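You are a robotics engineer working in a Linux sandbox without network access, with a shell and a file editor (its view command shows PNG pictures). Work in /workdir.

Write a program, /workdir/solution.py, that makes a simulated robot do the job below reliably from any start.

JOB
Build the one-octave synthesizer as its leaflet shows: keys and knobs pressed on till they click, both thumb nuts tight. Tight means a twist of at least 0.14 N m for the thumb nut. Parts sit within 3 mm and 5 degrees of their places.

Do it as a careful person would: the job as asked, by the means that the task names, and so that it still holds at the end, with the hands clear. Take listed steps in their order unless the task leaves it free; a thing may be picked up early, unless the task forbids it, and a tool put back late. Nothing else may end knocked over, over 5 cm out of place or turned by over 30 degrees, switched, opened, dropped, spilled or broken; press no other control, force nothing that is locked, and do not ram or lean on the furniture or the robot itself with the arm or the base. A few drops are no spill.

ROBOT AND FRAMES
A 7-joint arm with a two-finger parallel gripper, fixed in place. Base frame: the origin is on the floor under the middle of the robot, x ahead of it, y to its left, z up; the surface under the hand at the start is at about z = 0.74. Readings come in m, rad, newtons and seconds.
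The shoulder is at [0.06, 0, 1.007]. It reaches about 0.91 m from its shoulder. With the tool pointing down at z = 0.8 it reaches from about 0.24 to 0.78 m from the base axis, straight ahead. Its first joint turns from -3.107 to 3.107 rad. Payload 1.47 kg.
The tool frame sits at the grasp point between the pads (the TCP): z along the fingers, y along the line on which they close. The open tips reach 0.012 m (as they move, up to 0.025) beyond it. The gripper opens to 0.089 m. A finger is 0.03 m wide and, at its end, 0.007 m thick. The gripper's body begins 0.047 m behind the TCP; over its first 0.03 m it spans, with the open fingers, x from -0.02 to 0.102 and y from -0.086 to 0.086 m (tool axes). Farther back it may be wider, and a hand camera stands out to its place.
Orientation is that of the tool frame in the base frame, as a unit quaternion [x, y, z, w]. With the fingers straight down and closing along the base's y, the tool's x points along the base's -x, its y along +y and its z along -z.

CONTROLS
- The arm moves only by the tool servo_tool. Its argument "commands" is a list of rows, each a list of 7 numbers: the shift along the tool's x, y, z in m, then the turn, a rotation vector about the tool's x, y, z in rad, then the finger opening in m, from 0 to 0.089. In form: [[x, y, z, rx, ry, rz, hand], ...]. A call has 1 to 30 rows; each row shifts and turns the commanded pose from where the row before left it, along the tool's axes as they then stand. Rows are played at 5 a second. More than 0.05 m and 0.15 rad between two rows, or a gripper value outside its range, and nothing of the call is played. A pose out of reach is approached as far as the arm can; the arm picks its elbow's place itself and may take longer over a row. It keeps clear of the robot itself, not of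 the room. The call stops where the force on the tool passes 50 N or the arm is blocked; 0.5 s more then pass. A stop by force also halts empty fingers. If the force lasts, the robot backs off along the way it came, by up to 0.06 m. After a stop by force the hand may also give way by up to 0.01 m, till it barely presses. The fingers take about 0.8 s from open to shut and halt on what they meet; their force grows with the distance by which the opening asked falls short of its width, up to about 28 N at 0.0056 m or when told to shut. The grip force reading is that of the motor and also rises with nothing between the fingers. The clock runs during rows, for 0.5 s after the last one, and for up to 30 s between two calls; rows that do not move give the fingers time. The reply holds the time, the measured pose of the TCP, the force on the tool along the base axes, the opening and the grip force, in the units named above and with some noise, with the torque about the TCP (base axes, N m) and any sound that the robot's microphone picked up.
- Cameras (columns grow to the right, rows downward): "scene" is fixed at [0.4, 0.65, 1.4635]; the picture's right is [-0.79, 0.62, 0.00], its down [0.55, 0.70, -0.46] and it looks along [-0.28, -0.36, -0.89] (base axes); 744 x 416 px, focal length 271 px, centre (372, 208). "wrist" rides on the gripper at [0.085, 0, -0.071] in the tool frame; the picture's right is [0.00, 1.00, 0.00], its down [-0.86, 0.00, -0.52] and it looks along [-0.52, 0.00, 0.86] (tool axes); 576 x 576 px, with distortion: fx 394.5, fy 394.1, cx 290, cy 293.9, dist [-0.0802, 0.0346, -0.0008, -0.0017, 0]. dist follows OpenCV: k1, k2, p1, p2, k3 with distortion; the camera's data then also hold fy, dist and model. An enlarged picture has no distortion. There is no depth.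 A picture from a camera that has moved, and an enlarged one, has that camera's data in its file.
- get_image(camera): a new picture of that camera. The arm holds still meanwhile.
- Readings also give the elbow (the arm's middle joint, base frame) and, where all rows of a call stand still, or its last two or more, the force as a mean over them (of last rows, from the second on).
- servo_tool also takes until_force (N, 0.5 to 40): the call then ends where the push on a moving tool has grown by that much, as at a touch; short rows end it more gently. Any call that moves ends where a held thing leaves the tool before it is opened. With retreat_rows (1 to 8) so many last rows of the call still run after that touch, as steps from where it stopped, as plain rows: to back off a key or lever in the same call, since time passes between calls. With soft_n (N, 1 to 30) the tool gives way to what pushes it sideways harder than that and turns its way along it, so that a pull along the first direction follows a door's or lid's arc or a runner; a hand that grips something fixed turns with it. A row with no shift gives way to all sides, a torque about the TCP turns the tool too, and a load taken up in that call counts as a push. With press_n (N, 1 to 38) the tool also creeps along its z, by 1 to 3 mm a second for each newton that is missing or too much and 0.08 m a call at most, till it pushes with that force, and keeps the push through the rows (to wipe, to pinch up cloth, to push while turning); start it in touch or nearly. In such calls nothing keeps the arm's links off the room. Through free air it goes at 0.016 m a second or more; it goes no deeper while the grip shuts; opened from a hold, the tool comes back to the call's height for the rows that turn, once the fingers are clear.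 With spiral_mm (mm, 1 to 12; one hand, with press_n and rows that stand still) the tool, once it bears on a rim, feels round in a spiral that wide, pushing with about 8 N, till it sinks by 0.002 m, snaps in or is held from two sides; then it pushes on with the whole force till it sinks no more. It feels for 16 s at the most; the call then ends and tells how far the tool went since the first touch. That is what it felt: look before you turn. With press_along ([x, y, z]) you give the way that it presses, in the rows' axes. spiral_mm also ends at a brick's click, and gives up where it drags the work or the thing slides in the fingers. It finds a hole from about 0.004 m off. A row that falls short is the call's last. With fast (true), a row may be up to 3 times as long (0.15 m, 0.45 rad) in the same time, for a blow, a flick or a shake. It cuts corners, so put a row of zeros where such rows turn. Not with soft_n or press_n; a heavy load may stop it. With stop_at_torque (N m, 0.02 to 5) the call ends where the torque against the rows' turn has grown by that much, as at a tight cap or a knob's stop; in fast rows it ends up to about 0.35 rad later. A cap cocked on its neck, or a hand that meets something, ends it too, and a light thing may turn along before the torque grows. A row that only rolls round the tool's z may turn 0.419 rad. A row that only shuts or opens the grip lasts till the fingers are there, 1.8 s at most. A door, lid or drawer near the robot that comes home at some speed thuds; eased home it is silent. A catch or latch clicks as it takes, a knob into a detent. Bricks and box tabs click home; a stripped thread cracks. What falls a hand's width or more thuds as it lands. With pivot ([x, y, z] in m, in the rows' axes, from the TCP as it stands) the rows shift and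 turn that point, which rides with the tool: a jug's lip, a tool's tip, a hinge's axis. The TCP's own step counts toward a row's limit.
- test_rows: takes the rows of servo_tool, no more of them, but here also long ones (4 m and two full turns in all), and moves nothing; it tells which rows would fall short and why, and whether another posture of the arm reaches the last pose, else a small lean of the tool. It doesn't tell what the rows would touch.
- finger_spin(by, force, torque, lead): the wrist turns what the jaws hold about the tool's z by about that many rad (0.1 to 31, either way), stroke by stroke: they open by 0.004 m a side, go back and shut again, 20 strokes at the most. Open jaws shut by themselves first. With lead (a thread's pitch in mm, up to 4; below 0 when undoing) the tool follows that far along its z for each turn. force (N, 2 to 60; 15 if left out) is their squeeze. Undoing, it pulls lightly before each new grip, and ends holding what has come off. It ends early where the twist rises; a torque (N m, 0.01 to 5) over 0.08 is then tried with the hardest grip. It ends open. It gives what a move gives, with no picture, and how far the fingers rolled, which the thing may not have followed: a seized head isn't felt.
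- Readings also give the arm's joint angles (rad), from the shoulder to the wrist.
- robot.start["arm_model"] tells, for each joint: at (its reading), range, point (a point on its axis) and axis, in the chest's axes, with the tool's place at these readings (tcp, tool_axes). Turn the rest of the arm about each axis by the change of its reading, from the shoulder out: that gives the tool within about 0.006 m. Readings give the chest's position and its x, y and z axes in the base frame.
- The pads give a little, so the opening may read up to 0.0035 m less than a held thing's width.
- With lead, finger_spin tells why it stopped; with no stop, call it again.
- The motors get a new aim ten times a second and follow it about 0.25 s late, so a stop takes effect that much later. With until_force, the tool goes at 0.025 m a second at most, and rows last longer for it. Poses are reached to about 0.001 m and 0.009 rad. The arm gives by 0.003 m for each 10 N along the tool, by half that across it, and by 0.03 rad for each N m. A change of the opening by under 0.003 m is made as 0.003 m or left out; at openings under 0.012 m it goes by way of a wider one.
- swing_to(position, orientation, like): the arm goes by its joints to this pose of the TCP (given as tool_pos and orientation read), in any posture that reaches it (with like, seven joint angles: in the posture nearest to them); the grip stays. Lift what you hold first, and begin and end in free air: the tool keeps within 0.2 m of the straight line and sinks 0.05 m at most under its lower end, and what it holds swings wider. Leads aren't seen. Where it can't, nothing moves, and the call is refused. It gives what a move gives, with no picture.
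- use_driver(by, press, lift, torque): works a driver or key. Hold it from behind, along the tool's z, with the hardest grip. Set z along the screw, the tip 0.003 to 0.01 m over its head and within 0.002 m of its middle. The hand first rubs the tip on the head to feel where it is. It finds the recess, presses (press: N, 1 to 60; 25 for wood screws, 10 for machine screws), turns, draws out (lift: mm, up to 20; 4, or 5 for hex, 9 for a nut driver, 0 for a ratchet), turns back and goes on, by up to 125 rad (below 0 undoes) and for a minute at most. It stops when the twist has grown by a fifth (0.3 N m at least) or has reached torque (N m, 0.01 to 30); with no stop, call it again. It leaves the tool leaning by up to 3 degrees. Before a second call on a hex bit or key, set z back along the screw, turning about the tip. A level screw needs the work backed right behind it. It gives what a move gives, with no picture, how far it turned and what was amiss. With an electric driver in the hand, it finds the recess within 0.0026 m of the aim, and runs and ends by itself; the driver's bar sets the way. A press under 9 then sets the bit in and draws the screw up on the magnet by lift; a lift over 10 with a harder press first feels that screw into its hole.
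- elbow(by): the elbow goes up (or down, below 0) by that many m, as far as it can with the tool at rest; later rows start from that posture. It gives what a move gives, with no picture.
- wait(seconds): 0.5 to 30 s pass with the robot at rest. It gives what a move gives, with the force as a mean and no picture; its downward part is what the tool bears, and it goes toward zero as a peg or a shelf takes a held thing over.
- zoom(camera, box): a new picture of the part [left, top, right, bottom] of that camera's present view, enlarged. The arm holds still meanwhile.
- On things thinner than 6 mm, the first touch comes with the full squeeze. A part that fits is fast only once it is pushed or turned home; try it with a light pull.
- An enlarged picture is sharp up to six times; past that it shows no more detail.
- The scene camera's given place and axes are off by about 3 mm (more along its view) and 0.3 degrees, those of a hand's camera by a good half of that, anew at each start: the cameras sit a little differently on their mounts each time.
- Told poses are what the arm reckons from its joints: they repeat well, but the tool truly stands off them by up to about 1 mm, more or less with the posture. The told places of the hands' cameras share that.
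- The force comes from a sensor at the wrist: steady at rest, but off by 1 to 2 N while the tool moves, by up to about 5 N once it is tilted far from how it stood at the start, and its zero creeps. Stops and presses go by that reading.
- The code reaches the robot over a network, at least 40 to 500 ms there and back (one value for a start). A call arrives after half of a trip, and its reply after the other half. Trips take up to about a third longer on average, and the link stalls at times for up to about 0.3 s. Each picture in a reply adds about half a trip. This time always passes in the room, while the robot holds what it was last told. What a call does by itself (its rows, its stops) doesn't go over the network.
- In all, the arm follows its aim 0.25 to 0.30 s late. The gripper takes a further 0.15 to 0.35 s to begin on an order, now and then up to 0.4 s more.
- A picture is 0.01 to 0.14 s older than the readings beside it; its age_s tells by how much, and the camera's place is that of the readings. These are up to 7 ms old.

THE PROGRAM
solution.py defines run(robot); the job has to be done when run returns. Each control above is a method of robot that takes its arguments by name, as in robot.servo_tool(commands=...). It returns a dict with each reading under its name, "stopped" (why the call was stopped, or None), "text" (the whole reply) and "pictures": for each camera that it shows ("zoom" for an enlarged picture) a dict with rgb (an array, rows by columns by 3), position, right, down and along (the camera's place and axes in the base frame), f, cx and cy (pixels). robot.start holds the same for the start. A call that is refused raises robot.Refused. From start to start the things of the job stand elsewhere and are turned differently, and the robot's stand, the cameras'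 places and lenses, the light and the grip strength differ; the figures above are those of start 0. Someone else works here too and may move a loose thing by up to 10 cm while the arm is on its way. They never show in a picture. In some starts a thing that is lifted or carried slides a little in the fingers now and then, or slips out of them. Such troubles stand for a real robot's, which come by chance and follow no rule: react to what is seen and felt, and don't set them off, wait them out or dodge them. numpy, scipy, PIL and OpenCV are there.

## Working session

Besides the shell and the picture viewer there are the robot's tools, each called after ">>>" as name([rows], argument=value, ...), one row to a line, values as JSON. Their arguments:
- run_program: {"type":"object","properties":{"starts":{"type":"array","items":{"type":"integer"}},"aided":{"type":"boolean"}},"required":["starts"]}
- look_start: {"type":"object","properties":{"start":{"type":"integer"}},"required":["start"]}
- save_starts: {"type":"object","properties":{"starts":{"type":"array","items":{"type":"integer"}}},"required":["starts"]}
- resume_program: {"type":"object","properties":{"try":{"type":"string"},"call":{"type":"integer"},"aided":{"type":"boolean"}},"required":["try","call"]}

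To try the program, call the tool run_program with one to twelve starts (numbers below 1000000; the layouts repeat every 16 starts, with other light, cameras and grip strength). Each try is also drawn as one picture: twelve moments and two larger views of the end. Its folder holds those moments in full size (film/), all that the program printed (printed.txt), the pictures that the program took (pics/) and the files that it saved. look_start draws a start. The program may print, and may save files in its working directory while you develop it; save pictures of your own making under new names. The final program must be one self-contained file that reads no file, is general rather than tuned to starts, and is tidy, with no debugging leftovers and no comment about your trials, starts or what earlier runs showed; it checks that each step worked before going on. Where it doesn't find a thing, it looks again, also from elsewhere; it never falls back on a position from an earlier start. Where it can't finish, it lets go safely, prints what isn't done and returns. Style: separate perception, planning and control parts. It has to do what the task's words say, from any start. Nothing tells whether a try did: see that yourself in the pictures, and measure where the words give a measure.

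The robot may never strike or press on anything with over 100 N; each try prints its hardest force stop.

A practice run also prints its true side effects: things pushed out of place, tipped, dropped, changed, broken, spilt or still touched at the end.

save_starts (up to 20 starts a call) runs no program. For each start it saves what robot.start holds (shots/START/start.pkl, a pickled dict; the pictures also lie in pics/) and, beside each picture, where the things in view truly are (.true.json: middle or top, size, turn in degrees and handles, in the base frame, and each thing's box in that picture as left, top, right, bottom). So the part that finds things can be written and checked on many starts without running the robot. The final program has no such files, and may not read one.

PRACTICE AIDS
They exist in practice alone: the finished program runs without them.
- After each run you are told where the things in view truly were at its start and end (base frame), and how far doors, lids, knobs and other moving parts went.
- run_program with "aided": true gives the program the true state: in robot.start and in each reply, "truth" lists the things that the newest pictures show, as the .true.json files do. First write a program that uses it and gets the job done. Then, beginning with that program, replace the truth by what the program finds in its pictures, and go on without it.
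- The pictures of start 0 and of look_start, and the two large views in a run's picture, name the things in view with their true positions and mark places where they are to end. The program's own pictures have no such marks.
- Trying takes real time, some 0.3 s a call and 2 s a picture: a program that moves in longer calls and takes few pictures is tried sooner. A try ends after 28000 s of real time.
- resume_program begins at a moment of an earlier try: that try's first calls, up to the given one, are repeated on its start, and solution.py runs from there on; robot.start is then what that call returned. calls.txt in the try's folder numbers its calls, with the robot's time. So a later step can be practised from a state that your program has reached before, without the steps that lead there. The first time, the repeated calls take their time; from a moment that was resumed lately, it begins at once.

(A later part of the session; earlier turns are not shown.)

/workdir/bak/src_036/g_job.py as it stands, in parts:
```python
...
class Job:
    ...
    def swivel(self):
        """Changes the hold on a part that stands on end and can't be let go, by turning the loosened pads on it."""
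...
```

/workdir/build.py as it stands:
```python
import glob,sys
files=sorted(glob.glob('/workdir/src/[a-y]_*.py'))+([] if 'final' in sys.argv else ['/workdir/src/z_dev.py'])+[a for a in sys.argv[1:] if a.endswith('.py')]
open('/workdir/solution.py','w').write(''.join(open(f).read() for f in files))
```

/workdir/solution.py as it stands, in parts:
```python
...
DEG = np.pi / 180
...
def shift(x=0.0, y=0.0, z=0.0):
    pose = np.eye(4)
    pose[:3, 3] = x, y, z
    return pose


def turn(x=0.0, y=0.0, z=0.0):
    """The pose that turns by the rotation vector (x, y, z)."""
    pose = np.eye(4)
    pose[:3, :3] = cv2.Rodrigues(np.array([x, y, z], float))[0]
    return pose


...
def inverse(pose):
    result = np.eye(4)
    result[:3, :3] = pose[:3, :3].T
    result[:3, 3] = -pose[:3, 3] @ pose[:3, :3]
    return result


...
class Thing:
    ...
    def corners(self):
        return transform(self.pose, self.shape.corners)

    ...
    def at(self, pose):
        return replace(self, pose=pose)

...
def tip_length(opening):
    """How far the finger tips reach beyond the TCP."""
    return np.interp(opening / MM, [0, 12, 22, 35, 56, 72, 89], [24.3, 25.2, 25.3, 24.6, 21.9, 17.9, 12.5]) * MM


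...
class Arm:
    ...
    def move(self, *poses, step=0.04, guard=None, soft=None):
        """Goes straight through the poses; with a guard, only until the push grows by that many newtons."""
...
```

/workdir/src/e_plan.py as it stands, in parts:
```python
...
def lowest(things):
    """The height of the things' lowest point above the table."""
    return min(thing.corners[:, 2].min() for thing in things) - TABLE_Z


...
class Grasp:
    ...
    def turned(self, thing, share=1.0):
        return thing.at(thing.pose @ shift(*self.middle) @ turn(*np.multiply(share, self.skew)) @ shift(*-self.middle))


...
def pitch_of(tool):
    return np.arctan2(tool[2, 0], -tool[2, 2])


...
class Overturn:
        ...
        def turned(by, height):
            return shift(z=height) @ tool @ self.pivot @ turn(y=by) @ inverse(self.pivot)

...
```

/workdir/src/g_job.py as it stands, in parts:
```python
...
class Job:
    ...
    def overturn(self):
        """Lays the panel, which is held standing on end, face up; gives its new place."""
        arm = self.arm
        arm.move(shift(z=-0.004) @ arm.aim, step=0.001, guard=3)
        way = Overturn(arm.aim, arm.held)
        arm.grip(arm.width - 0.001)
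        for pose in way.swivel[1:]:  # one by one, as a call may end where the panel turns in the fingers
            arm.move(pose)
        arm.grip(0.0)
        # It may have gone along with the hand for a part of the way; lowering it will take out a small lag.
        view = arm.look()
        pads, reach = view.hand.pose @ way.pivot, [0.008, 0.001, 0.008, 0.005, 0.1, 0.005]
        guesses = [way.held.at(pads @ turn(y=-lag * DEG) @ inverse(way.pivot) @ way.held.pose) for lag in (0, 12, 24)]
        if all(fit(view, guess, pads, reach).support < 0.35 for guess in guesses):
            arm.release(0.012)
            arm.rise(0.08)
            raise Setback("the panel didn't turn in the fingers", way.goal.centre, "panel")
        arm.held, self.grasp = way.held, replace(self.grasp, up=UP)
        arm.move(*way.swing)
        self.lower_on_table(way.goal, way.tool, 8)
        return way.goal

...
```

```bash
cd /workdir && cat src/e_plan.py
```

```text
# ======================================================================================================
# Planning
# ======================================================================================================

STAND = Thing("stand", Shape([cylinder(0, 0, 120, 600, 1100)], spacing=25), np.eye(4))
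FINGER_HALF_WIDTH = 0.015
LOOKING_GAP = 0.04  # the opening at which the fingers leave a part in plain view


class Kinematics:
    """The arm's joints, with the elbow kept straight above the line from the shoulder to the wrist."""

    FREE = [0, 1, 3, 4, 5, 6]

    def __init__(self, start):
        model = start["arm_model"]
        chest = shift(*start["chest position"])
        chest[:3, :3] = np.array(start["chest axes"]).T
        self.zero, self.range = np.array(model["at"]), np.array(model["range"])
        self.pivots, self.axes = transform(chest, model["point"]), unit(np.array(model["axis"]) @ chest[:3, :3].T)
        self.tool = shift(*model["tcp"])
        self.tool[:3, :3] = np.array(model["tool_axes"]).T
        self.tool = chest @ self.tool
        self.shoulder = self.pivots[0]

    def forward(self, joints):
        """The tool's pose, and a point on each joint's axis with that axis."""
        motion, pivots, axes = np.eye(4), [], []
        for pivot, axis, angle in zip(self.pivots, self.axes, joints - self.zero):
            pivots.append(transform(motion, pivot))
            axes.append(motion[:3, :3] @ axis)
            step = turn(*axis * angle)
            step[:3, 3] = pivot - step[:3, :3] @ pivot
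            motion = motion @ step
        return motion @ self.tool, np.array(pivots), np.array(axes)

    def bearing(self, point):
        return heading(point[:2] - self.shoulder[:2])

    def polar(self, radius, bearing, height=0.0):
        return np.r_[self.shoulder[:2] + radius * np.array([np.cos(bearing), np.sin(bearing)]), TABLE_Z + height]

    def radius(self, point):
        return np.linalg.norm(point[:2] - self.shoulder[:2])

    def follow(self, joints, pose):
        """The joint angles for a pose of the tool that are reached from the given ones; None if there are none."""
        joints = joints.copy()
        for _ in range(25):
            tool, pivots, axes = self.forward(joints)
            error = difference(tool, pose).reshape(2, 3) @ tool[:3, :3].T * [[1], [0.3]]
            if np.linalg.norm(error) < 2e-4:
                return joints
            rates = np.c_[np.cross(axes, tool[:3, 3] - pivots), 0.3 * axes][self.FREE]
            step = rates @ np.linalg.solve(rates.T @ rates + 1e-4 * np.eye(6), error.ravel())
            joints[self.FREE] += step / max(1, 2 * np.abs(step).max())
        return None

    def solve(self, pose):
        """Joint angles for a pose of the tool, well inside their ranges; None if there are none."""
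        wrist = transform(pose, (0, 0, -0.247))
        if np.linalg.norm(wrist - self.shoulder) > 0.725:
            return None
        bearing = self.bearing(wrist)
        roll = wrap(bearing - heading(pose[:3, 1]) - np.pi / 2)
        for twist in (0.0, 1.3, -1.3):
            if (joints := self.follow(np.array([bearing, 0.3, 0, 1.5, twist, 1.2, roll]), pose)) is not None:
                joints = wrap(joints - self.range.mean(1)) + self.range.mean(1)
                inside = (joints > self.range[:, 0] + 0.12) & (joints < self.range[:, 1] - 0.12)
                if inside.all() and joints[3] > 0.55 and abs(joints[4]) < 2 and abs(joints[5]) > 0.2:
                    return joints
        return None


def clearance(movers, obstacles, far=0.03):
    """The least room, up to `far`, between any of the movers and any of the obstacles."""
    room = far
    for mover in movers:
        points = mover.points
        for obstacle in obstacles:
            if obstacle.distance(points, 2 * far) < 2 * far:
                room = min(room, obstacle.distance(points, far), mover.distance(obstacle.points, far))
    return room


def lowest(things):
    """The height of the things' lowest point above the table."""
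    return min(thing.corners[:, 2].min() for thing in things) - TABLE_Z


def carried(tool, opening, held):
    """The hand at a pose, with what it holds; the pose of `held` is in the tool's frame."""
    return [hand(tool, opening)] + ([held.at(tool @ held.pose)] if held else [])


@dataclass
class Grasp:
    tool: np.ndarray  # the tool's pose in the part's frame
    width: float  # of what lies between the pads
    middle: np.ndarray  # of what lies between the pads, in the part's frame
    cost: float
    up: np.ndarray = None  # the part's axis that is to point up when it is set down; None to fit it at once
    skew: tuple = (0, 0, 0)  # the turn that the closing fingers give the part, about its own axes
    opening: float = 0.0
    slide: np.ndarray = None  # for a part that is only touched on top: how far it is drawn along

    @property
    def least_width(self):
        """The smallest opening that the fingers may read with the part between them."""
        return max(0.006, self.width - 0.004 - 0.06 * np.linalg.norm(self.skew))

    def pose(self, thing):
        return thing.pose @ self.tool

    def turned(self, thing, share=1.0):
        return thing.at(thing.pose @ shift(*self.middle) @ turn(*np.multiply(share, self.skew)) @ shift(*-self.middle))


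def pinch(thing, tips, **details):
    """The grasp whose finger tips are at this pose, centred on what lies between the pads."""
    x, y, z = transform(inverse(tips), thing.points).T
    between = (np.abs(x) < FINGER_HALF_WIDTH) & (z < 0)
    if not between.any() or (width := np.ptp(y[between])) > 0.078:
        return []
    if thing.kind in ROUND:  # the pads touch it only along its middle, and it pops out if that is near their rim
        x, _, z = transform(inverse(tips) @ thing.pose, np.outer((4, 9, 14.8), UP) * MM).T
        if np.maximum(np.abs(x) - FINGER_HALF_WIDTH, z).min() > -0.003:
            return []
    tool = tips @ shift(0, y[between].min() + width / 2, -tip_length(width))
    return [Grasp(inverse(thing.pose) @ tool, width, thing.shape.points[between].mean(0), **details)]


def lifted(tool, height):
    """The pose from which the fingers come down to a grasp, in the plane of their pads."""
    return shift(*height * unit(UP - tool[:3, 1] * tool[2, 1])) @ tool


def short_of(tool):
    """The pose from which a part is looked at before it is taken."""
    return lifted(tool, 0.022) @ shift(z=-0.028)


def unrolled(tool):
    """The pose turned about the finger tips so that the pads are upright."""
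    tips = tool @ shift(z=tip_length(0.0))
    line = unit(tips[:3, 1] * (1, 1, 0)) @ tips[:3, :3]
    return tips @ turn(*np.cross((0, 1, 0), line)) @ shift(z=-tip_length(0.0))


def pitch_of(tool):
    return np.arctan2(tool[2, 0], -tool[2, 2])


def level_directions(thing):
    """The headings along which the hand can lie with its pads flat on the thing."""
    if turns_unseen(thing):
        return np.arange(12) * 30 * DEG
    flattest = thing.pose[:3, np.argmin(np.abs(thing.pose[2, :3]) - [0, 0.1, 0])]
    return heading(flattest) + np.arange(4) * 90 * DEG


def fitting_grasps(thing):
    """The grasps with which an upright part can go straight on to the case."""
    fitting = FITTINGS[thing.kind]
    place = thing.pose @ shift(*np.array(fitting.pinch) * MM)
    return [grasp for yaw in fitting.yaws for grasp in pinch(thing, place @ hand_down(yaw * DEG), cost=0)]


def next_rests(thing):
    """The axes of a part that may point up after its next quarter turn on the way to upright."""
    x, y, z = np.eye(3)
    if thing.kind in WHITE_ORDER:  # too long to be held by its ends, it goes by way of standing on its head
        return [z if abs(thing.pose[2, 1]) > 0.9 else y]
    if thing.pose[2, 2] > -0.9:
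        return [z]
    return [x, -x, y, -y] if thing.kind in ROUND else [x, -x]


def righting_grasps(thing):
    """The grasps with which a quarter turn about the pads' line brings a part nearer to upright."""
    # A round part is taken more squarely, and tips the last bit by itself.
    ways = ((1, -12), (1, -17)) if thing.kind in ROUND else ((1, -25), (1, -30), (-1, 60), (-1, 55))
    grasps = []
    for up, (side, pitch) in product(next_rests(thing), ways):
        level = unit(thing.pose[:3, :3] @ up * (1, 1, 0))
        hold = hand_down(heading(side * level), pitch * DEG)
        # A long part is held some way from the end on which it stands, or is going to stand.
        height, depth = (max(0.0, 0.5 * np.ptp(thing.corners @ axis) - 0.035) for axis in (UP, level))
        height += 0.002 + FINGER_HALF_WIDTH * abs(hold[2, 0])
        depth += (thing.corners @ level).min() - 0.001 + FINGER_HALF_WIDTH * abs(hold[:3, 0] @ level)
        tips = thing.centre + level * (depth - thing.centre @ level)
        grasps += pinch(thing, shift(*tips[:2], TABLE_Z + height) @ hold, cost=1 + (side < 0) * 0.3, up=up)
    return grasps


def overturning_grasps(thing):
    """The grasps near one end of a panel that lies face down, by which it is stood on its other end."""
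    grasps = []
    for end, pitch in product((1, -1), (0, -15 * DEG)):
        along = end * thing.pose[:3, 0]
        hold = hand_down(heading(along), pitch)
        tips = shift(*(thing.centre + 0.08 * along)[:2], TABLE_Z + 0.002 + FINGER_HALF_WIDTH * abs(hold[2, 0]))
        grasps += pinch(thing, tips @ hold, cost=1 + abs(pitch), up=np.array([end, 0.0, 0.0]))
    return grasps


def panel_grasps(thing):
    """The grasps with the pads flat on a panel that leans, lies on the case or stands on a long edge.

    Held by its faces, it is set down on a slant, so that it tips on to its underside.
    """
    grasps = []
    by_edges = product([0], (-0.004, -0.001, 0.002), [0], [0])
    by_faces = product((90, -90), (0.012, 0.017), (0, 15, -15, 30, -30), (0, 25, -25))
    for roll, height, lean, pitch in (*by_edges, *by_faces):
        side = turn(x=roll * DEG)
        frame = thing.pose @ shift(*thing.shape.centre) @ side @ shift(z=height)
        if 0.45 < frame[2, 2] <= (frame @ turn(x=lean * DEG))[2, 2]:
            for offset, yaw in product(np.arange(-6, 7) * 0.01, (0, np.pi)):
                tips = frame @ shift(offset) @ turn(x=lean * DEG) @ hand_down(yaw, pitch * DEG)
                cost = 10 * abs(offset) + 60 * height - abs(roll) / 200 + abs(lean) / 25 + abs(pitch) / 50
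                grasps += pinch(thing, tips, cost=cost, up=unit(UP + 0.84 * side[:3, 2]), skew=(lean * DEG, 0, 0))
    return grasps


def moving_grasps(thing):
    """The grasps with which a part can be carried to another spot on the table, lying about as it does."""
    level, grasps = thing.levelled(), []
    for yaw in level_directions(level):
        along = turn(z=yaw)[:3, 0]
        half = np.ptp(level.corners @ along) / 2
        spare = np.clip(half - FINGER_HALF_WIDTH, 0, 0.06)
        utmost = 0.008 if thing.kind in ROUND else min(half + FINGER_HALF_WIDTH - 0.009, 0.06)
        offsets = np.linspace(-utmost, utmost, 13 if spare else 5)
        ways = [(offset, 0, depth) for offset in offsets for depth in (0.002, 0.005, 0.008, 0.0115, 0.015, 0.02)]
        if spare > 0.01 and thing.grounded and thing.kind != "panel":
            ways += product((0, spare, -spare), (15, -15, 30, -30, 42, -42), [0.002])
        for (offset, skew, depth), pitch in product(ways, (0, 15, -15, 30, 40, 50, 58)):
            hold = hand_down(yaw + skew * DEG, pitch * DEG)
            tips = thing.centre + offset * along + FINGER_HALF_WIDTH * hold[2, 0] * unit(hold[:3, 0] * (1, 1, 0))
            near = thing.points[np.abs((thing.points - thing.centre) @ along - offset) < FINGER_HALF_WIDTH, 2]
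            if near.min() + depth < near.max() - 0.005 and (depth < 0.006 or abs(pitch) < 20):
                tips[2] = near.min() + depth + FINGER_HALF_WIDTH * abs(hold[2, 0])
                cost = (2 + abs(pitch) / 50 + abs(skew) / 10 + 100 * (depth - 0.002)
                        + 5 * abs(offset) + 100 * max(0, abs(offset) - spare))
                up = level.pose[2, :3]
                if not thing.grounded:  # the closing pads square it up by themselves
                    line = hold[:3, 1] @ thing.pose[:3, :3]
                    up = unit(up - line * (up @ line))
                grasps += pinch(thing, shift(*tips) @ hold, cost=cost, up=up, skew=skew * DEG * up)
    return grasps


def touches(thing):
    """The ways to set the shut fingers on top of a part, near its middle."""
    grasps = []
    ways = product(level_directions(thing), (0, 0.01, -0.01), (0, 0.005, -0.005), (0, 15, -15))
    for yaw, along, across, lean in ways:
        tips = shift(*thing.centre) @ turn(z=yaw) @ shift(along, across) @ turn(x=lean * DEG) @ hand_down(0)
        x, y, z = transform(inverse(tips), thing.points).T
        under = (np.abs(x) < FINGER_HALF_WIDTH) & (np.abs(y) < 0.007)
        if under.any():
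            tool = inverse(thing.pose) @ tips @ shift(z=z[under].min() - tip_length(0.0))
            grasps.append(Grasp(tool, 0.0, thing.shape.centre, 50 * abs(along) + 100 * abs(across) + abs(lean) / 15))
    return grasps


class Overturn:
    """How the panel gets from standing on end, where it can't be let go, to lying face up.

    The hand swivels on it with loosened pads, bearing down a little, then lifts it, swings back and lowers it.
    """

    def __init__(self, tool, held):
        opening = np.ptp(held.corners[:, 1])
        self.pivot = shift(z=tip_length(opening) - 0.007)
        angle = -29 * DEG - pitch_of(tool)

        def turned(by, height):
            return shift(z=height) @ tool @ self.pivot @ turn(y=by) @ inverse(self.pivot)

        self.swivel = [turned(share * angle, -0.003 * share) for share in np.linspace(0, 1, 9)]
        self.swing = [turned(angle + share * 88 * DEG, 0.03) for share in np.linspace(0, 1, 9)]
        self.held = held.at(inverse(turned(angle, 0.0)) @ tool @ held.pose)
        self.tool = shift(z=0.001 - lowest(carried(self.swing[-1], opening, self.held))) @ self.swing[-1]
        self.goal = tipped_flat(self.held.at(self.tool @ self.held.pose))


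class Planner:
    """Chooses grasps, spots on the table and ways through the air."""

    def __init__(self, kinematics, camera):
        self.kinematics, self.camera = kinematics, camera
        self.failed = []  # poses of the tool that the arm turned out not to reach
        self.crowded = []  # places where nothing more should be laid down

    def posture(self, tool, obstacles):
        """Joint angles for a pose, if there are any that keep the forearm off the obstacles."""
        if any(np.less(gap(tool, pose), (0.06, 0.2)).all() for pose in self.failed):
            return None
        joints = self.kinematics.solve(tool)
        return joints if joints is not None and self._arm_is_free(joints, obstacles) else None

    def _accessible(self, tool, obstacles):
        """Tells whether the arm gets to a pose near the table, and to those on its way there."""
        return all(self.posture(shift(z=z) @ pose, obstacles) is not None
                   for pose, z in ((tool, 0), (tool, 0.06), (short_of(tool), 0), (short_of(tool), 0.03)))

    def _arm_is_free(self, joints, obstacles):
        pivots = self.kinematics.forward(joints)[1]
        forearm = np.linspace(pivots[3], pivots[5], 6)
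        return forearm[:, 2].min() > TABLE_Z + 0.09 and all(thing.distance(forearm) > 0.07 for thing in obstacles)

    def _awkwardness(self, tool):
        """How far the wrist has to turn for a pose, 0 to 1."""
        return abs(wrap(self.kinematics.bearing(tool[:3, 3]) - heading(tool[:3, 1]) - np.pi / 2)) / np.pi

    @staticmethod
    def has_room(thing, grasp, obstacles, room):
        """Tells whether the open hand keeps off the obstacles on its way to a grasp."""
        tool = grasp.pose(thing)
        hands = (hand(tool, grasp.opening), hand(lifted(tool, 0.024), grasp.opening),
                 hand(short_of(tool), max(grasp.opening, LOOKING_GAP)))
        return all(clearance([one], obstacles + [STAND], 0.01) > room for one in hands)

    def _first_feasible(self, thing, grasps, obstacles, room):
        for grasp in sorted(grasps, key=lambda g: g.cost + self._awkwardness(thing.pose @ g.tool)):
            for slack in (0.016, 0.009, 0.005) if room < 0.002 else (0.016, 0.009):
                grasp = replace(grasp, opening=min(grasp.width + slack, 0.089))
                tool = grasp.pose(thing)
                movers = [hand(tool, grasp.opening)]
                if lowest(movers) > 0.0005 and self.has_room(thing, grasp, obstacles, room):
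                    if clearance(movers, [thing], 0.01) > 0.001 and self._accessible(tool, obstacles):
                        return grasp
                    break
        return None

    def useful_grasp(self, thing, obstacles, room=0.003):
        """A grasp for fitting an upright part, or for righting one that isn't."""
        if thing.upright:
            grasps = fitting_grasps(thing)
        elif thing.kind == "panel" and thing.pose[2, 2] < -0.97:
            grasps = overturning_grasps(thing)
        else:
            grasps = (thing.kind == "panel" and panel_grasps(thing)) or righting_grasps(thing)
        return self._first_feasible(thing, grasps, obstacles, room)

    def moving_grasp(self, thing, obstacles):
        choices = [panel_grasps(thing)] * (thing.kind == "panel") + [moving_grasps(thing)]
        found = (self._first_feasible(thing, grasps, obstacles, room) for grasps in choices for room in (0.003, 0.001))
        return next(filter(None, found), None)

    def sliding_touch(self, thing, world):
        """For a part that is hemmed in: a touch on its top, and the way in which it is drawn into the open."""
        obstacles, points = world.obstacles(without=thing), thing.points
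        relief, underside = Relief(obstacles), points[:, 2].min()
        around = 0.015 * np.array([turn(z=yaw)[:3, :1].T for yaw in np.arange(8) * 45 * DEG])

        def cost(way):
            path, surroundings, ground = ((relief.height(points + offset) - underside) / 0.005
                                          for offset in (np.linspace([way / 4], [way], 4), way + around, way))
            return (6 * np.clip(path, 0.5, 1).mean() + np.clip(surroundings, 0, 1).mean()
                    + 0.2 * np.clip(-ground, 0, 4).mean() + 3 * np.linalg.norm(way))

        ways = [length * turn(z=yaw)[:3, 0] for length in (0.03, 0.05) for yaw in np.arange(24) * 15 * DEG]
        ways = [way for way in ways if world.table.margin(thing.centre + way) > 0.04]
        grasps = sorted(touches(thing), key=lambda grasp: grasp.cost + self._awkwardness(grasp.pose(thing)))
        for way, grasp in product(sorted(ways, key=cost)[:8], grasps):
            tool = grasp.pose(thing)
            if (clearance([hand(shift(*share * way) @ tool, 0.0) for share in (0, 0.5, 1)], obstacles) > 0.001
                    and self.has_room(thing, grasp, obstacles, 0.001) and self._accessible(tool, obstacles)):
                return replace(grasp, slide=way)
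        return None

    def next_pick(self, world, kind):
        """The part to take next, and how, in order to get one of this kind fitted."""
        for thing in world.loose:
            if not thing.grounded:
                grasp = self.moving_grasp(thing, world.obstacles(without=thing))
                if world.doubts(thing) in ((2, 4) if grasp else range(4)):
                    grasp = self.sliding_touch(thing, world) or grasp
                if grasp:
                    return thing, grasp
        parts = [thing for thing in world.loose if thing.kind == kind and thing.grounded]
        parts.sort(key=lambda thing: (not thing.upright, np.linalg.norm(thing.centre - world.case.centre)))
        fresh = [thing for thing in parts if world.doubts(thing) < 2]
        choices = (self.useful_grasp, fresh), (self.moving_grasp, fresh + parts), (self.useful_grasp, parts)
        for choose, things in choices:
            for thing in things:
                if grasp := choose(thing, world.obstacles(without=thing)):
                    return thing, grasp
        for thing in parts:
            if grasp := self.moving_grasp(thing, world.fixtures):
                fingers = hand(grasp.pose(thing), grasp.opening)
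                for other in world.loose:
                    if other is not thing and clearance([fingers], [other]) < 0.004:
                        if aside := self.moving_grasp(other, world.obstacles(without=other)):
                            self.crowded += [thing.centre, other.centre]
                            return other, aside
        for thing in parts:  # up against the leaflet, the margin that its shape has is done without
            others = [other.at(other.pose @ shift(y=0.01)) if other is world.leaflet else other
                      for other in world.obstacles(without=thing)]
            if grasp := self.sliding_touch(thing, world) or self.moving_grasp(thing, others):
                return thing, grasp
        return None, None

    def set_down(self, world, held, up, tool_now):
        """A pose of the tool that lays the held part, with its axis `up` upward, where it is easy to take again."""
        obstacles, reach = world.obstacles(), self.kinematics
        rest = held.at(upending(up))
        size = np.linalg.norm(held.shape.high - held.shape.low) / 2
        spots = [reach.polar(radius, bearing, 0.01) for radius in np.arange(0.32, 0.65, 0.03)
                 for bearing in np.arange(-2.2, 2.2, 0.03 / radius)]
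        spots = [spot for spot in spots if world.table.margin(spot) > size + 0.03]

        def cost(spot):
            room = min(thing.distance([spot]) for thing in obstacles)
            detour = np.linalg.norm(spot - tool_now[:3, 3]) + 0.5 * np.linalg.norm(spot - world.case.centre)
            crowding = sum(np.linalg.norm(place - spot) < size + 0.05 for place in self.crowded)
            return detour + 8 * max(0.0, min(size, 0.06) + 0.025 - room) + 0.3 * crowding

        opening, second_best = min(np.ptp(held.corners[:, 1]) + 0.012, 0.089), (None, None)
        for spot in sorted(spots, key=cost)[:120:2]:
            tools = [self._gentlest(lying(rest, *spot[:2], yaw).pose @ inverse(held.pose), held, opening)
                     for yaw in np.arange(0, 360, 20) * DEG]
            for tool in sorted(tools, key=lambda tool: self._awkwardness(tool) + 0.2 * gap(tool, tool_now)[1]):
                goal = tipped_flat(held.at(tool @ held.pose))
                if (clearance([goal], obstacles) > 0.012 and clearance([hand(tool, opening)], obstacles) > 0.006
                        and self._accessible(tool, obstacles)):
                    if goal.topples:
                        if self._has_room_for(Overturn(tool, held), world):
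                            return goal, tool
                    elif self.useful_grasp(goal, obstacles, 0.006):
                        return goal, tool
                    elif second_best[0] is None:
                        second_best = goal, tool
        return second_best

    def _has_room_for(self, way, world):
        """Tells whether the arm gets through an overturn in one posture, with hand and panel clear of everything."""
        obstacles = world.obstacles()
        if world.table.margin(way.goal.corners).min() < 0.03 or clearance([way.goal], obstacles) < 0.012:
            return False
        path = way.swing + [shift(z=height) @ way.tool for height in (0.15, 0.1, 0.05, 0.0)]
        if clearance([thing for tool in path for thing in carried(tool, 0.07, way.held)], obstacles) < 0.01:
            return False
        postures = [self.posture(tool, obstacles) for tool in way.swivel + path]
        return all(joints is not None for joints in postures) and np.abs(np.diff(postures, axis=0)).max() < 0.5

    @staticmethod
    def _gentlest(tool, held, opening):
        """Eases a steep pitch by as much as the part rights by itself, and lets it just clear the table."""
        pitch = pitch_of(tool)
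        limit = (22 if held.kind in ROUND else 8) * DEG * (held.at(tool @ held.pose).height < 0.06)
        ease = np.clip(np.clip(pitch, -27 * DEG, 57 * DEG) - pitch, -limit, limit)
        tool = tool @ shift(*held.centre) @ turn(y=ease) @ shift(*-held.centre)
        return shift(z=0.0007 - lowest(carried(tool, opening, held) + [hand(tool, opening - 0.012)])) @ tool

    def viewpoint(self, point, distance, yaw, pitch, obstacles):
        """A pose from which the camera has the point a little above the picture's middle; None if it is blocked."""
        tool = hand_down(yaw, pitch)
        camera = tool @ self.camera
        tool = shift(*point - transform(camera, (0, -0.2 * distance, distance))) @ tool
        free = clearance([hand(tool, 0.089)], obstacles + [STAND], 0.04) > 0.03
        return tool if free and self.posture(tool, obstacles) is not None else None

    def overhead(self, point, distance, obstacles, veer=0.0):
        """A viewpoint as nearly straight above a point as the arm and the obstacles allow."""
        level = np.arcsin(-self.camera[0, 2])
        for lean, farther, aside in product((0, 0.15, 0.3, -0.2, 0.45), (1, 1.25), (veer, 0, 0.6, -0.6)):
            yaw = self.kinematics.bearing(point) + aside
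            if (tool := self.viewpoint(point, distance * farther, yaw, level + lean, obstacles)) is not None:
                return tool
        return None

    def route(self, joints, start, goal, opening, held, obstacles):
        """Poses with joint angles between which the arm can swing: above the start, on the way, above the goal."""
        def raised(tool, height):
            return shift(z=max(0.0, height - lowest(carried(tool, opening, held)))) @ tool

        def drawn_in(tool):
            inward = max(0.0, self.kinematics.radius(tool[:3, 3]) - 0.5)
            return shift(*-inward * turn(z=self.kinematics.bearing(tool[:3, 3]))[:3, 0]) @ tool

        for height, detour in product((0.045, 0.07, 0.1, 0.15, 0.22, 0.34), (False, True)):
            first, last = raised(start, height), raised(goal, height)
            poses = [drawn_in(first), drawn_in(last), last] if detour else [last]
            postures = [self.kinematics.solve(pose) for pose in poses]
            if any(posture is None for posture in postures):
                continue
            begin = self.kinematics.follow(joints, first)
            swings = zip([begin] + postures, postures)
            if begin is not None and all(self._swing_is_free(*swing, opening, held, obstacles) for swing in swings):
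                return first, list(zip(poses, postures))
        return None, None

    def _swing_is_free(self, start, end, opening, held, obstacles):
        for joints in np.linspace(start, end, 3 + int(np.abs((end - start) * (16, 16, 8, 12, 6, 6, 4)).max())):
            movers = carried(self.kinematics.forward(joints)[0], opening, held)
            if lowest(movers) < 0.03 or clearance(movers, obstacles, 0.02) < 0.015:
                return False
            if not self._arm_is_free(joints, obstacles[:2]):
                return False
        return True
```

```bash
cd /workdir && cat src/f_control.py && cat tmp/x_flip.py && cat tmp/fl.sh
```

```text
# ======================================================================================================
# Control
# ======================================================================================================

class Setback(Exception):
    """Something didn't go as planned; the step is tried again after a look at `place`, or for the `lost` kind."""

    def __init__(self, reason, place=None, lost=None):
        super().__init__(reason)
        self.place, self.lost = place, lost


class Failure(Exception):
    """Something went wrong that another try wouldn't mend."""


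class Arm:
    """Moves the tool and the fingers, and keeps track of the commanded pose and of what is held."""

    def __init__(self, robot):
        self.robot, self.reading = robot, robot.start
        self.aim, self.opening = self.pose, min(robot.start["width"], 0.089)
        self.camera = inverse(self.pose) @ View(robot.start["pictures"]["wrist"], np.eye(4)).told
        self.looks = 0
        self.mount = np.eye(4)
        self.held = None  # a Thing, with its pose in the tool's frame
        self.clicked = False  # since the last part was taken

    @property
    def pose(self):
        pose = shift(*self.reading["tool_pos"])
        pose[:3, :3] = Rotation.from_quat(self.reading["orientation"]).as_matrix()
        return pose

    @property
    def joints(self):
        return np.array(self.reading["joint angles"])

    @property
    def width(self):
        return self.reading["width"]

    def _note(self, reading):
        """Takes in a reply; tells whether the call ran to its end."""
        self.reading = reading
        self.clicked |= any(sound in str(reading.get("heard")) for sound in ("snap", "click"))
        distance, angle = gap(self.aim, self.pose)
        if reading["stopped"] or distance > 0.002:
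            self.aim = shift(*self.pose[:3, 3] - self.aim[:3, 3]) @ self.aim
        if angle > 0.02:
            self.aim = self.pose
        return not reading["stopped"]

    def _check_hold(self):
        if self.held and self.reading["stopped"]:
            self._note(self.robot.wait(seconds=1.0))
        if self.held and self.width < 0.005:
            kind, self.held = self.held.kind, None
            raise Setback(f"the {kind} slipped out of the fingers", self.pose[:3, 3], kind)

    def _rows(self, start, end, step):
        twist = difference(start, end)
        count = int(max(1, np.ceil(np.linalg.norm(twist[:3]) / step), np.ceil(np.linalg.norm(twist[3:]) / 0.14)))
        twist /= count
        return [[*twist[:3] @ turn(*twist[3:] * i)[:3, :3], *twist[3:], self.opening] for i in range(count)]

    def move(self, *poses, step=0.04, guard=None, soft=None):
        """Goes straight through the poses; with a guard, only until the push grows by that many newtons."""
        rows = [row for start, end in zip((self.aim, *poses), poses) for row in self._rows(start, end, step)]
        rows.append([0] * 6 + [self.opening])
        options = {name: value for name, value in (("until_force", guard), ("soft_n", soft)) if value}
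        arrived = True
        while rows and arrived:
            batch, rows = np.array(rows[:30]), rows[30:]
            for row in batch:
                self.aim = self.aim @ nudge(row[:6])
            arrived = self._note(self.robot.servo_tool(commands=batch.tolist(), **options))
        self._check_hold()
        return arrived

    def rise(self, height, guard=None):
        return self.move(shift(z=height) @ self.aim, guard=guard)

    def settle(self, pose, guard=None):
        """Goes to a pose exactly. The arm ignores very small steps, so the last one is made large enough."""
        for _ in range(3):
            if not self.move(shift(z=0.004) @ pose @ turn(z=0.025), pose, guard=guard):
                return False
            if gap(pose, self.pose)[0] < 0.0009:
                break
            self.aim = shift(*self.pose[:3, 3] - self.aim[:3, 3]) @ self.aim
        return True

    def swing(self, pose, joints):
        """Goes to a pose by the joints; False if that is refused."""
        quaternion = Rotation.from_matrix(pose[:3, :3]).as_quat()
        try:
            reading = self.robot.swing_to(position=pose[:3, 3].tolist(), orientation=quaternion.tolist(),
                                          like=joints.tolist())
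        except self.robot.Refused:
            return False
        self.aim = pose
        arrived = self._note(reading)
        self._check_hold()
        if not arrived and gap(pose, self.pose)[0] > 0.005:
            self.rise(0.03, guard=10)
            raise Setback("the arm was stopped on its way", self.pose[:3, 3])
        return True

    def feel_for_hole(self):
        """Feels round in a small spiral, pushing lightly, till the held part sinks."""
        self._note(self.robot.servo_tool(commands=[[0, 0, 0, 0, 0, 0, self.opening]] * 2, press_n=8, spiral_mm=2.5))
        self.aim = self.pose
        self._check_hold()

    def grip(self, opening):
        if opening != self.opening:
            self.opening = opening
            self._note(self.robot.servo_tool(commands=[[0, 0, 0, 0, 0, 0, float(opening)]]))

    def squeeze(self, least):
        """Shuts the fingers on a part at least this wide. They grow longer as they shut, so they stop if it's gone."""
        if least > 0.04:
            self.grip(least - 0.005)
        if least <= 0.04 or self.width > least:
            self.grip(0.0)

    def drag(self, way):
        """Slides along with a light push on whatever is under the finger tips."""
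        rows = self._rows(self.aim, shift(*way) @ self.aim, 0.004)
        self._note(self.robot.servo_tool(commands=np.array(rows).tolist(), press_n=4, until_force=11))
        self.aim = self.pose

    def release(self, slack):
        self.held = None
        self.grip(min(self.width + slack, 0.089))

    def spin(self, torque, pitch):
        """Screws down what is between the fingers, by some turns; gives the twist at which it stuck, if it did."""
        reading = self.robot.finger_spin(by=31, force=15, torque=torque, lead=pitch)
        self._note(reading)
        self.aim, self.opening = self.pose, self.width
        ending = reading["stopped"] or ""
        slipped = re.search(r"(\d+\.\d+) N m", ending)
        return torque if "torque asked for" in ending else float(slipped[1]) if slipped else 0.0

    def look(self):
        """A picture from the wrist."""
        self._note(self.robot.wait(seconds=0.5))
        view = View(self.robot.get_image(camera="wrist")["pictures"]["wrist"], self.mount)
        self.looks += 1  # the camera's told place on the tool is averaged over all pictures
        self.camera = self.camera @ nudge(difference(self.camera, inverse(self.pose) @ view.told) / self.looks)
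        view.hand = hand(view.told @ inverse(self.camera), max(self.width, 0.0))
        view.load = carried(view.hand.pose, 0.0, self.held)[1:]
        return view


_want = {'sign': 1}
_ug = Planner.useful_grasp
def _ug2(self, thing, obstacles, room=0.003):
    if thing.kind == 'panel' and _want['sign'] < 0:
        if thing.pose[2, 2] < -0.97: return True
        if thing.upright: return self._first_feasible(thing, overturning_grasps(thing), obstacles, room)
    return _ug(self, thing, obstacles, room)
Planner.useful_grasp = _ug2
class _Done(Exception): pass
_np = Planner.next_pick
def _np2(self, world, kind):
    for t in world.loose:
        if _want.get('on') and t.kind == 'panel' and t.grounded and t.pose[2, 2] * _want['sign'] > 0.97: raise _Done()
    return _np(self, world, kind)
Planner.next_pick = _np2
_co = Job.carry_out
def _co2(self, step):
    if step.kind == 'panel':
        _want['on'] = True
        for cycle in range(8):
            _want['sign'] = -1 if cycle % 2 == 0 else 1
            try: _co(self, step)
            except _Done: print('TURNED', cycle, _REC.n)
        _want['on'] = False
    return _co(self, step)
Job.carry_out = _co2
_rc = Job.recover
def _rc2(self, setback, attempt):
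    if attempt > 7 and _want.get('on'): raise Failure('harness limit')
    return _rc(self, setback, attempt)
Job.recover = _rc2
def _say(self, tag, t):
    for x in self.arm.robot.get_image(camera='wrist').get('truth', []):
        if 'panel' in x['name']:
            print('    plumb', tag, round(pitch_of(self.arm.aim) / DEG), 't', x['tilt'], round(np.arccos(np.clip(t.pose[2, 2], -1, 1)) / DEG), 'e', np.int32(np.round((t.centre - x['centre']) * 1000)))
_sw = Job.overturn
def _sw2(self):
    g = _sw(self); _say(self, 'end', g); return g
Job.overturn = _sw2
_mv = Arm.move
def _mv2(self, *poses, **k):
    f = _sys._getframe(1); L = f.f_locals
    if f.f_code.co_name == 'overturn' and len(poses) > 1:
        _say(L['self'], 'sw %.2f' % max(_fit(L['view'], g, L['pads'], L['reach']).support for g in L['guesses']), L['guesses'][0])
        print('    lags', [round(np.arccos(g.pose[2, 2]) / DEG) for g in L['guesses']])
    return _mv(self, *poses, **k)
Arm.move = _mv2
_fit3 = fit
def fit(*a, **k):
    return (_fit if _sys._getframe(1).f_code.co_name in ('overturn', '<listcomp>', '<genexpr>', 'fit_lengthwise') else _fit3)(*a, **k)
for d in runs/$1_*; do echo "== $d"; sed -n '/pick.*<panel/,$p' $d/out.txt | grep -E 'plumb|^panel|TURNED|inspect panel|thud|left the|Gave|Error' | sed -e 's/mm\[.*//' -e 's/.*left the.*/LEFT/' -e 's/^ *//' -e 's/fit #[0-9]* inspect panel //' -e 's/panel: //' -e 's/plumb //' -e 's/ e \[.*//' -e 's/TURNED \([0-9]\)/T\1/' -e 's/  */ /g' | cut -c1-60 | uniq -c | sed -e 's/^ *//' -e 's/^1 //' | tr '\n' '|' | cut -c1-${2:-1500}; echo; done
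```

```bash
cd /workdir/tmp && cat > e1.py <<'EOF'
import re
def sub(f, a, b):
    p='/workdir/src/'+f; s=open(p).read(); assert s.count(a)==1,(f,a,s.count(a)); open(p,'w').write(s.replace(a,b))
sub('e_plan.py', '''        opening = np.ptp(held.corners[:, 1])
        self.pivot = shift(z=tip_length(opening) - 0.007)
        angle = -29 * DEG - pitch_of(tool)
''','''        opening = np.ptp(held.corners[:, 1])
        standing = shift(z=-lowest([held.at(tool @ held.pose)])) @ tool @ held.pose
        self.pivot = shift(z=tip_length(opening) - 0.009)
        angle = -29 * DEG - pitch_of(tool)
''')
sub('e_plan.py', "turned(share * angle, -0.003 * share) for", "turned(share * angle, -0.009 * share) for")
sub('e_plan.py', "self.held = held.at(inverse(turned(angle, 0.0)) @ tool @ held.pose)", "self.held = held.at(inverse(self.swivel[-1]) @ standing)")
sub('g_job.py', "arm.move(shift(z=-0.004) @ arm.aim, step=0.001, guard=3)", "arm.move(shift(z=-0.03) @ arm.aim, step=0.001, guard=3)")
sub('g_job.py', '''        guesses = [way.held.at(pads @ turn(y=-lag * DEG) @ inverse(way.pivot) @ way.held.pose) for lag in (0, 12, 24)]
''','''        guesses = [way.held.at(pads @ turn(y=-lag) @ inverse(way.pivot) @ way.held.pose) for lag in (0, 0.2, 0.4, 0.6)]
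''')
EOF
python3 e1.py && cd /workdir && python3 build.py tmp/x_flip.py && sed -n 1,95p src/z_dev.py | head -100
```

```text
# ---------------------------------------------------------------- development only
import sys as _sys, pickle as _pickle, time as _time, traceback as _tb
_LOG = []
def _fmt(x):
    if isinstance(x, Thing): return f"<{x.kind} {np.round(x.centre*1000,1)} up{np.round(x.pose[2,:3],2)} y{heading(x.pose[:3,1])/DEG:.1f}>"
    if isinstance(x, Grasp): return f"<w{x.width*1000:.1f} o{x.opening*1000:.0f} c{x.cost:.2f} k{np.linalg.norm(x.skew)/DEG:.0f}>"
    if isinstance(x, Step): return x.name
    return ''
class _Rec:
    def __init__(s, robot):
        s._r = robot; s.start = robot.start; s.Refused = robot.Refused; s.n = 0
        _LOG.append(('start', {}, s._strip(robot.start)))
    def _strip(s, r):
        r = dict(r); r.pop('text', None)
        if 'pictures' in r: r['pictures'] = {k: {a: b for a, b in p.items() if a != 'rgb'} for k, p in r['pictures'].items()}
        return r
    def __getattr__(s, name):
        def call(**k):
            try: r = getattr(s._r, name)(**k)
            except s._r.Refused as e:
                _LOG.append((name, k, str(e))); print('      REFUSED', name, str(e)[:200]); raise
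            _LOG.append((name, k, s._strip(r))); s.n += 1
            if r.get('stopped') or r.get('heard'):
                print(f"      #{s.n} {name} t{r.get('t')} z{r['tool_pos'][2]*1000-740.2:.1f} F{r['ft_force']} w{r['width']}", (r.get('stopped') or '')[:45], r.get('heard') or '')
            return r
        return call
def _trace(cls, name):
    f = getattr(cls, name)
    def g(self, *a, **k):
        print(f"  {name} #{_REC.n}", *[_fmt(x) for x in a]); return f(self, *a, **k)
    setattr(cls, name, g)
for _n in ('find_case','calibrate_camera','survey','pick','put_down','lower_into_place','press_home','tighten','slide_free','recover','take_stock'):
    _trace(Job, _n)
_DUMP = []
def _pt(t): return (t.kind, len(t.shape.solids), t.pose, [s.drawing for s in t.shape.solids] if t.kind == 'leaflet' else None)
def _pv(v): return dict(n=v.n, mount=inverse(v.told) @ v.pose, hand=v.hand.pose, opening=v.opening)
_look = Arm.look
def _look2(self):
    v = _look(self); v.n = _REC.n; v.opening = max(self.width, 0); return v
Arm.look = _look2
_up = World.update
def _up2(w, views, needed, caution):
    before = [_pt(t) for t in w.loose]; lost = w.lost; case = _pt(w.case); t0 = _time.process_time()
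    _up(w, views, needed, caution)
    if not any(d['who'] == 'table' for d in _DUMP): _DUMP.append(dict(who='table', n=0, table={k: v for k, v in w.table.__dict__.items()}))
    _DUMP.append(dict(n=_REC.n, who='stock', views=[_pv(v) for v in views], before=before, loose=[_pt(t) for t in w.loose], fixtures=[_pt(t) for t in w.fixtures], needed=needed, lost=lost, case=case, portraits=[_pv(p) for p in w.portraits]))
    got = Counter(t.kind for t in w.loose)
    print('    stock', len(views), 'views; missing', dict(needed - got), 'extra', dict(got - needed), 'lost', lost, '->', w.lost, 'odd', [_fmt(t) for t in w.loose if not (t.grounded and (t.upright or t.kind == 'black key'))], 'cpu %.0f' % (_time.process_time() - t0))
World.update = _up2
_fl = World._search
def _fl2(w, views):
    f = sorted(_fl(w, views), key=lambda r: -r.support); print('    search', [round(r.support, 2) for r in f[:4]], _fmt(f[0].thing) if f else ''); return f
World._search = _fl2
_fit = fit
def fit(view, thing, frame, reach, others=()):
    r = _fit(view, thing, frame, reach, others)
    f = _sys._getframe(1)
    while f.f_code.co_name in ('fit_on_table', '<genexpr>', '<listcomp>', 'tried'): f = f.f_back
    who = f.f_code.co_name
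    if who not in ('things', 'is_gone', 'identify') and not (who == 'see_held' and not np.any(reach)): _note_fit(who, view, thing, r, frame, reach, others)
    return r
def _note_fit(who, view, thing, r, frame, reach, others):
    d = difference(frame, r.thing.pose @ inverse(thing.pose) @ frame)
    print(f"    fit #{_REC.n} {who} {r.thing.kind} s{r.support:.2f} mm{np.round(d[:3]*1000,1)} deg{np.round(d[3:]/DEG,1)}")
    _DUMP.append(dict(n=_REC.n, who=who, view=_pv(view), thing=_pt(thing), out=_pt(r.thing), support=r.support, frame=frame, reach=reach, others=[_pt(o) for o in others]))
_id = identify
def identify(view, thing, others):
    r = _id(view, thing, others); _note_fit('inspect', view, thing, r, shift(*thing.centre), None, others); return r
_us = Job.underside
def _us2(self):
    r = _us(self); p = inverse(self.world.case.pose) @ self.arm.pose @ self.arm.held.pose; s = STEPS[self.done]
    print(f"    at #{_REC.n} off{np.round(p[:2,3]*1000-s.place[:2],1)} z{r.min():.1f}..{r.max():.1f}"); return r
Job.underside = _us2
_ld = label_darkness
def label_darkness(*a):
    r = _ld(*a); print('    label', a[2], r); return r
_KEEP = False
_run = run
def run(robot):
    global _REC
    _REC = _Rec(robot); real = _sys.stdout; t0 = _time.process_time()
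    np.set_printoptions(suppress=True, linewidth=200)
    if not _KEEP: _sys.stdout = open('out.txt', 'w', buffering=1)
    try: _run(_REC)
    except Exception:
        if _KEEP: raise
        print(_tb.format_exc())
    finally:
        if not _KEEP:
            print('cpu', _time.process_time() - t0); _sys.stdout = real
            _pickle.dump(_LOG, open('log.pkl', 'wb')); _pickle.dump(_DUMP, open('dump.pkl', 'wb'))
            L = [l.strip()[:110] for l in open('out.txt') if not l.startswith(' ')]
            print(' | '.join(L[-6:])[-300:])
```

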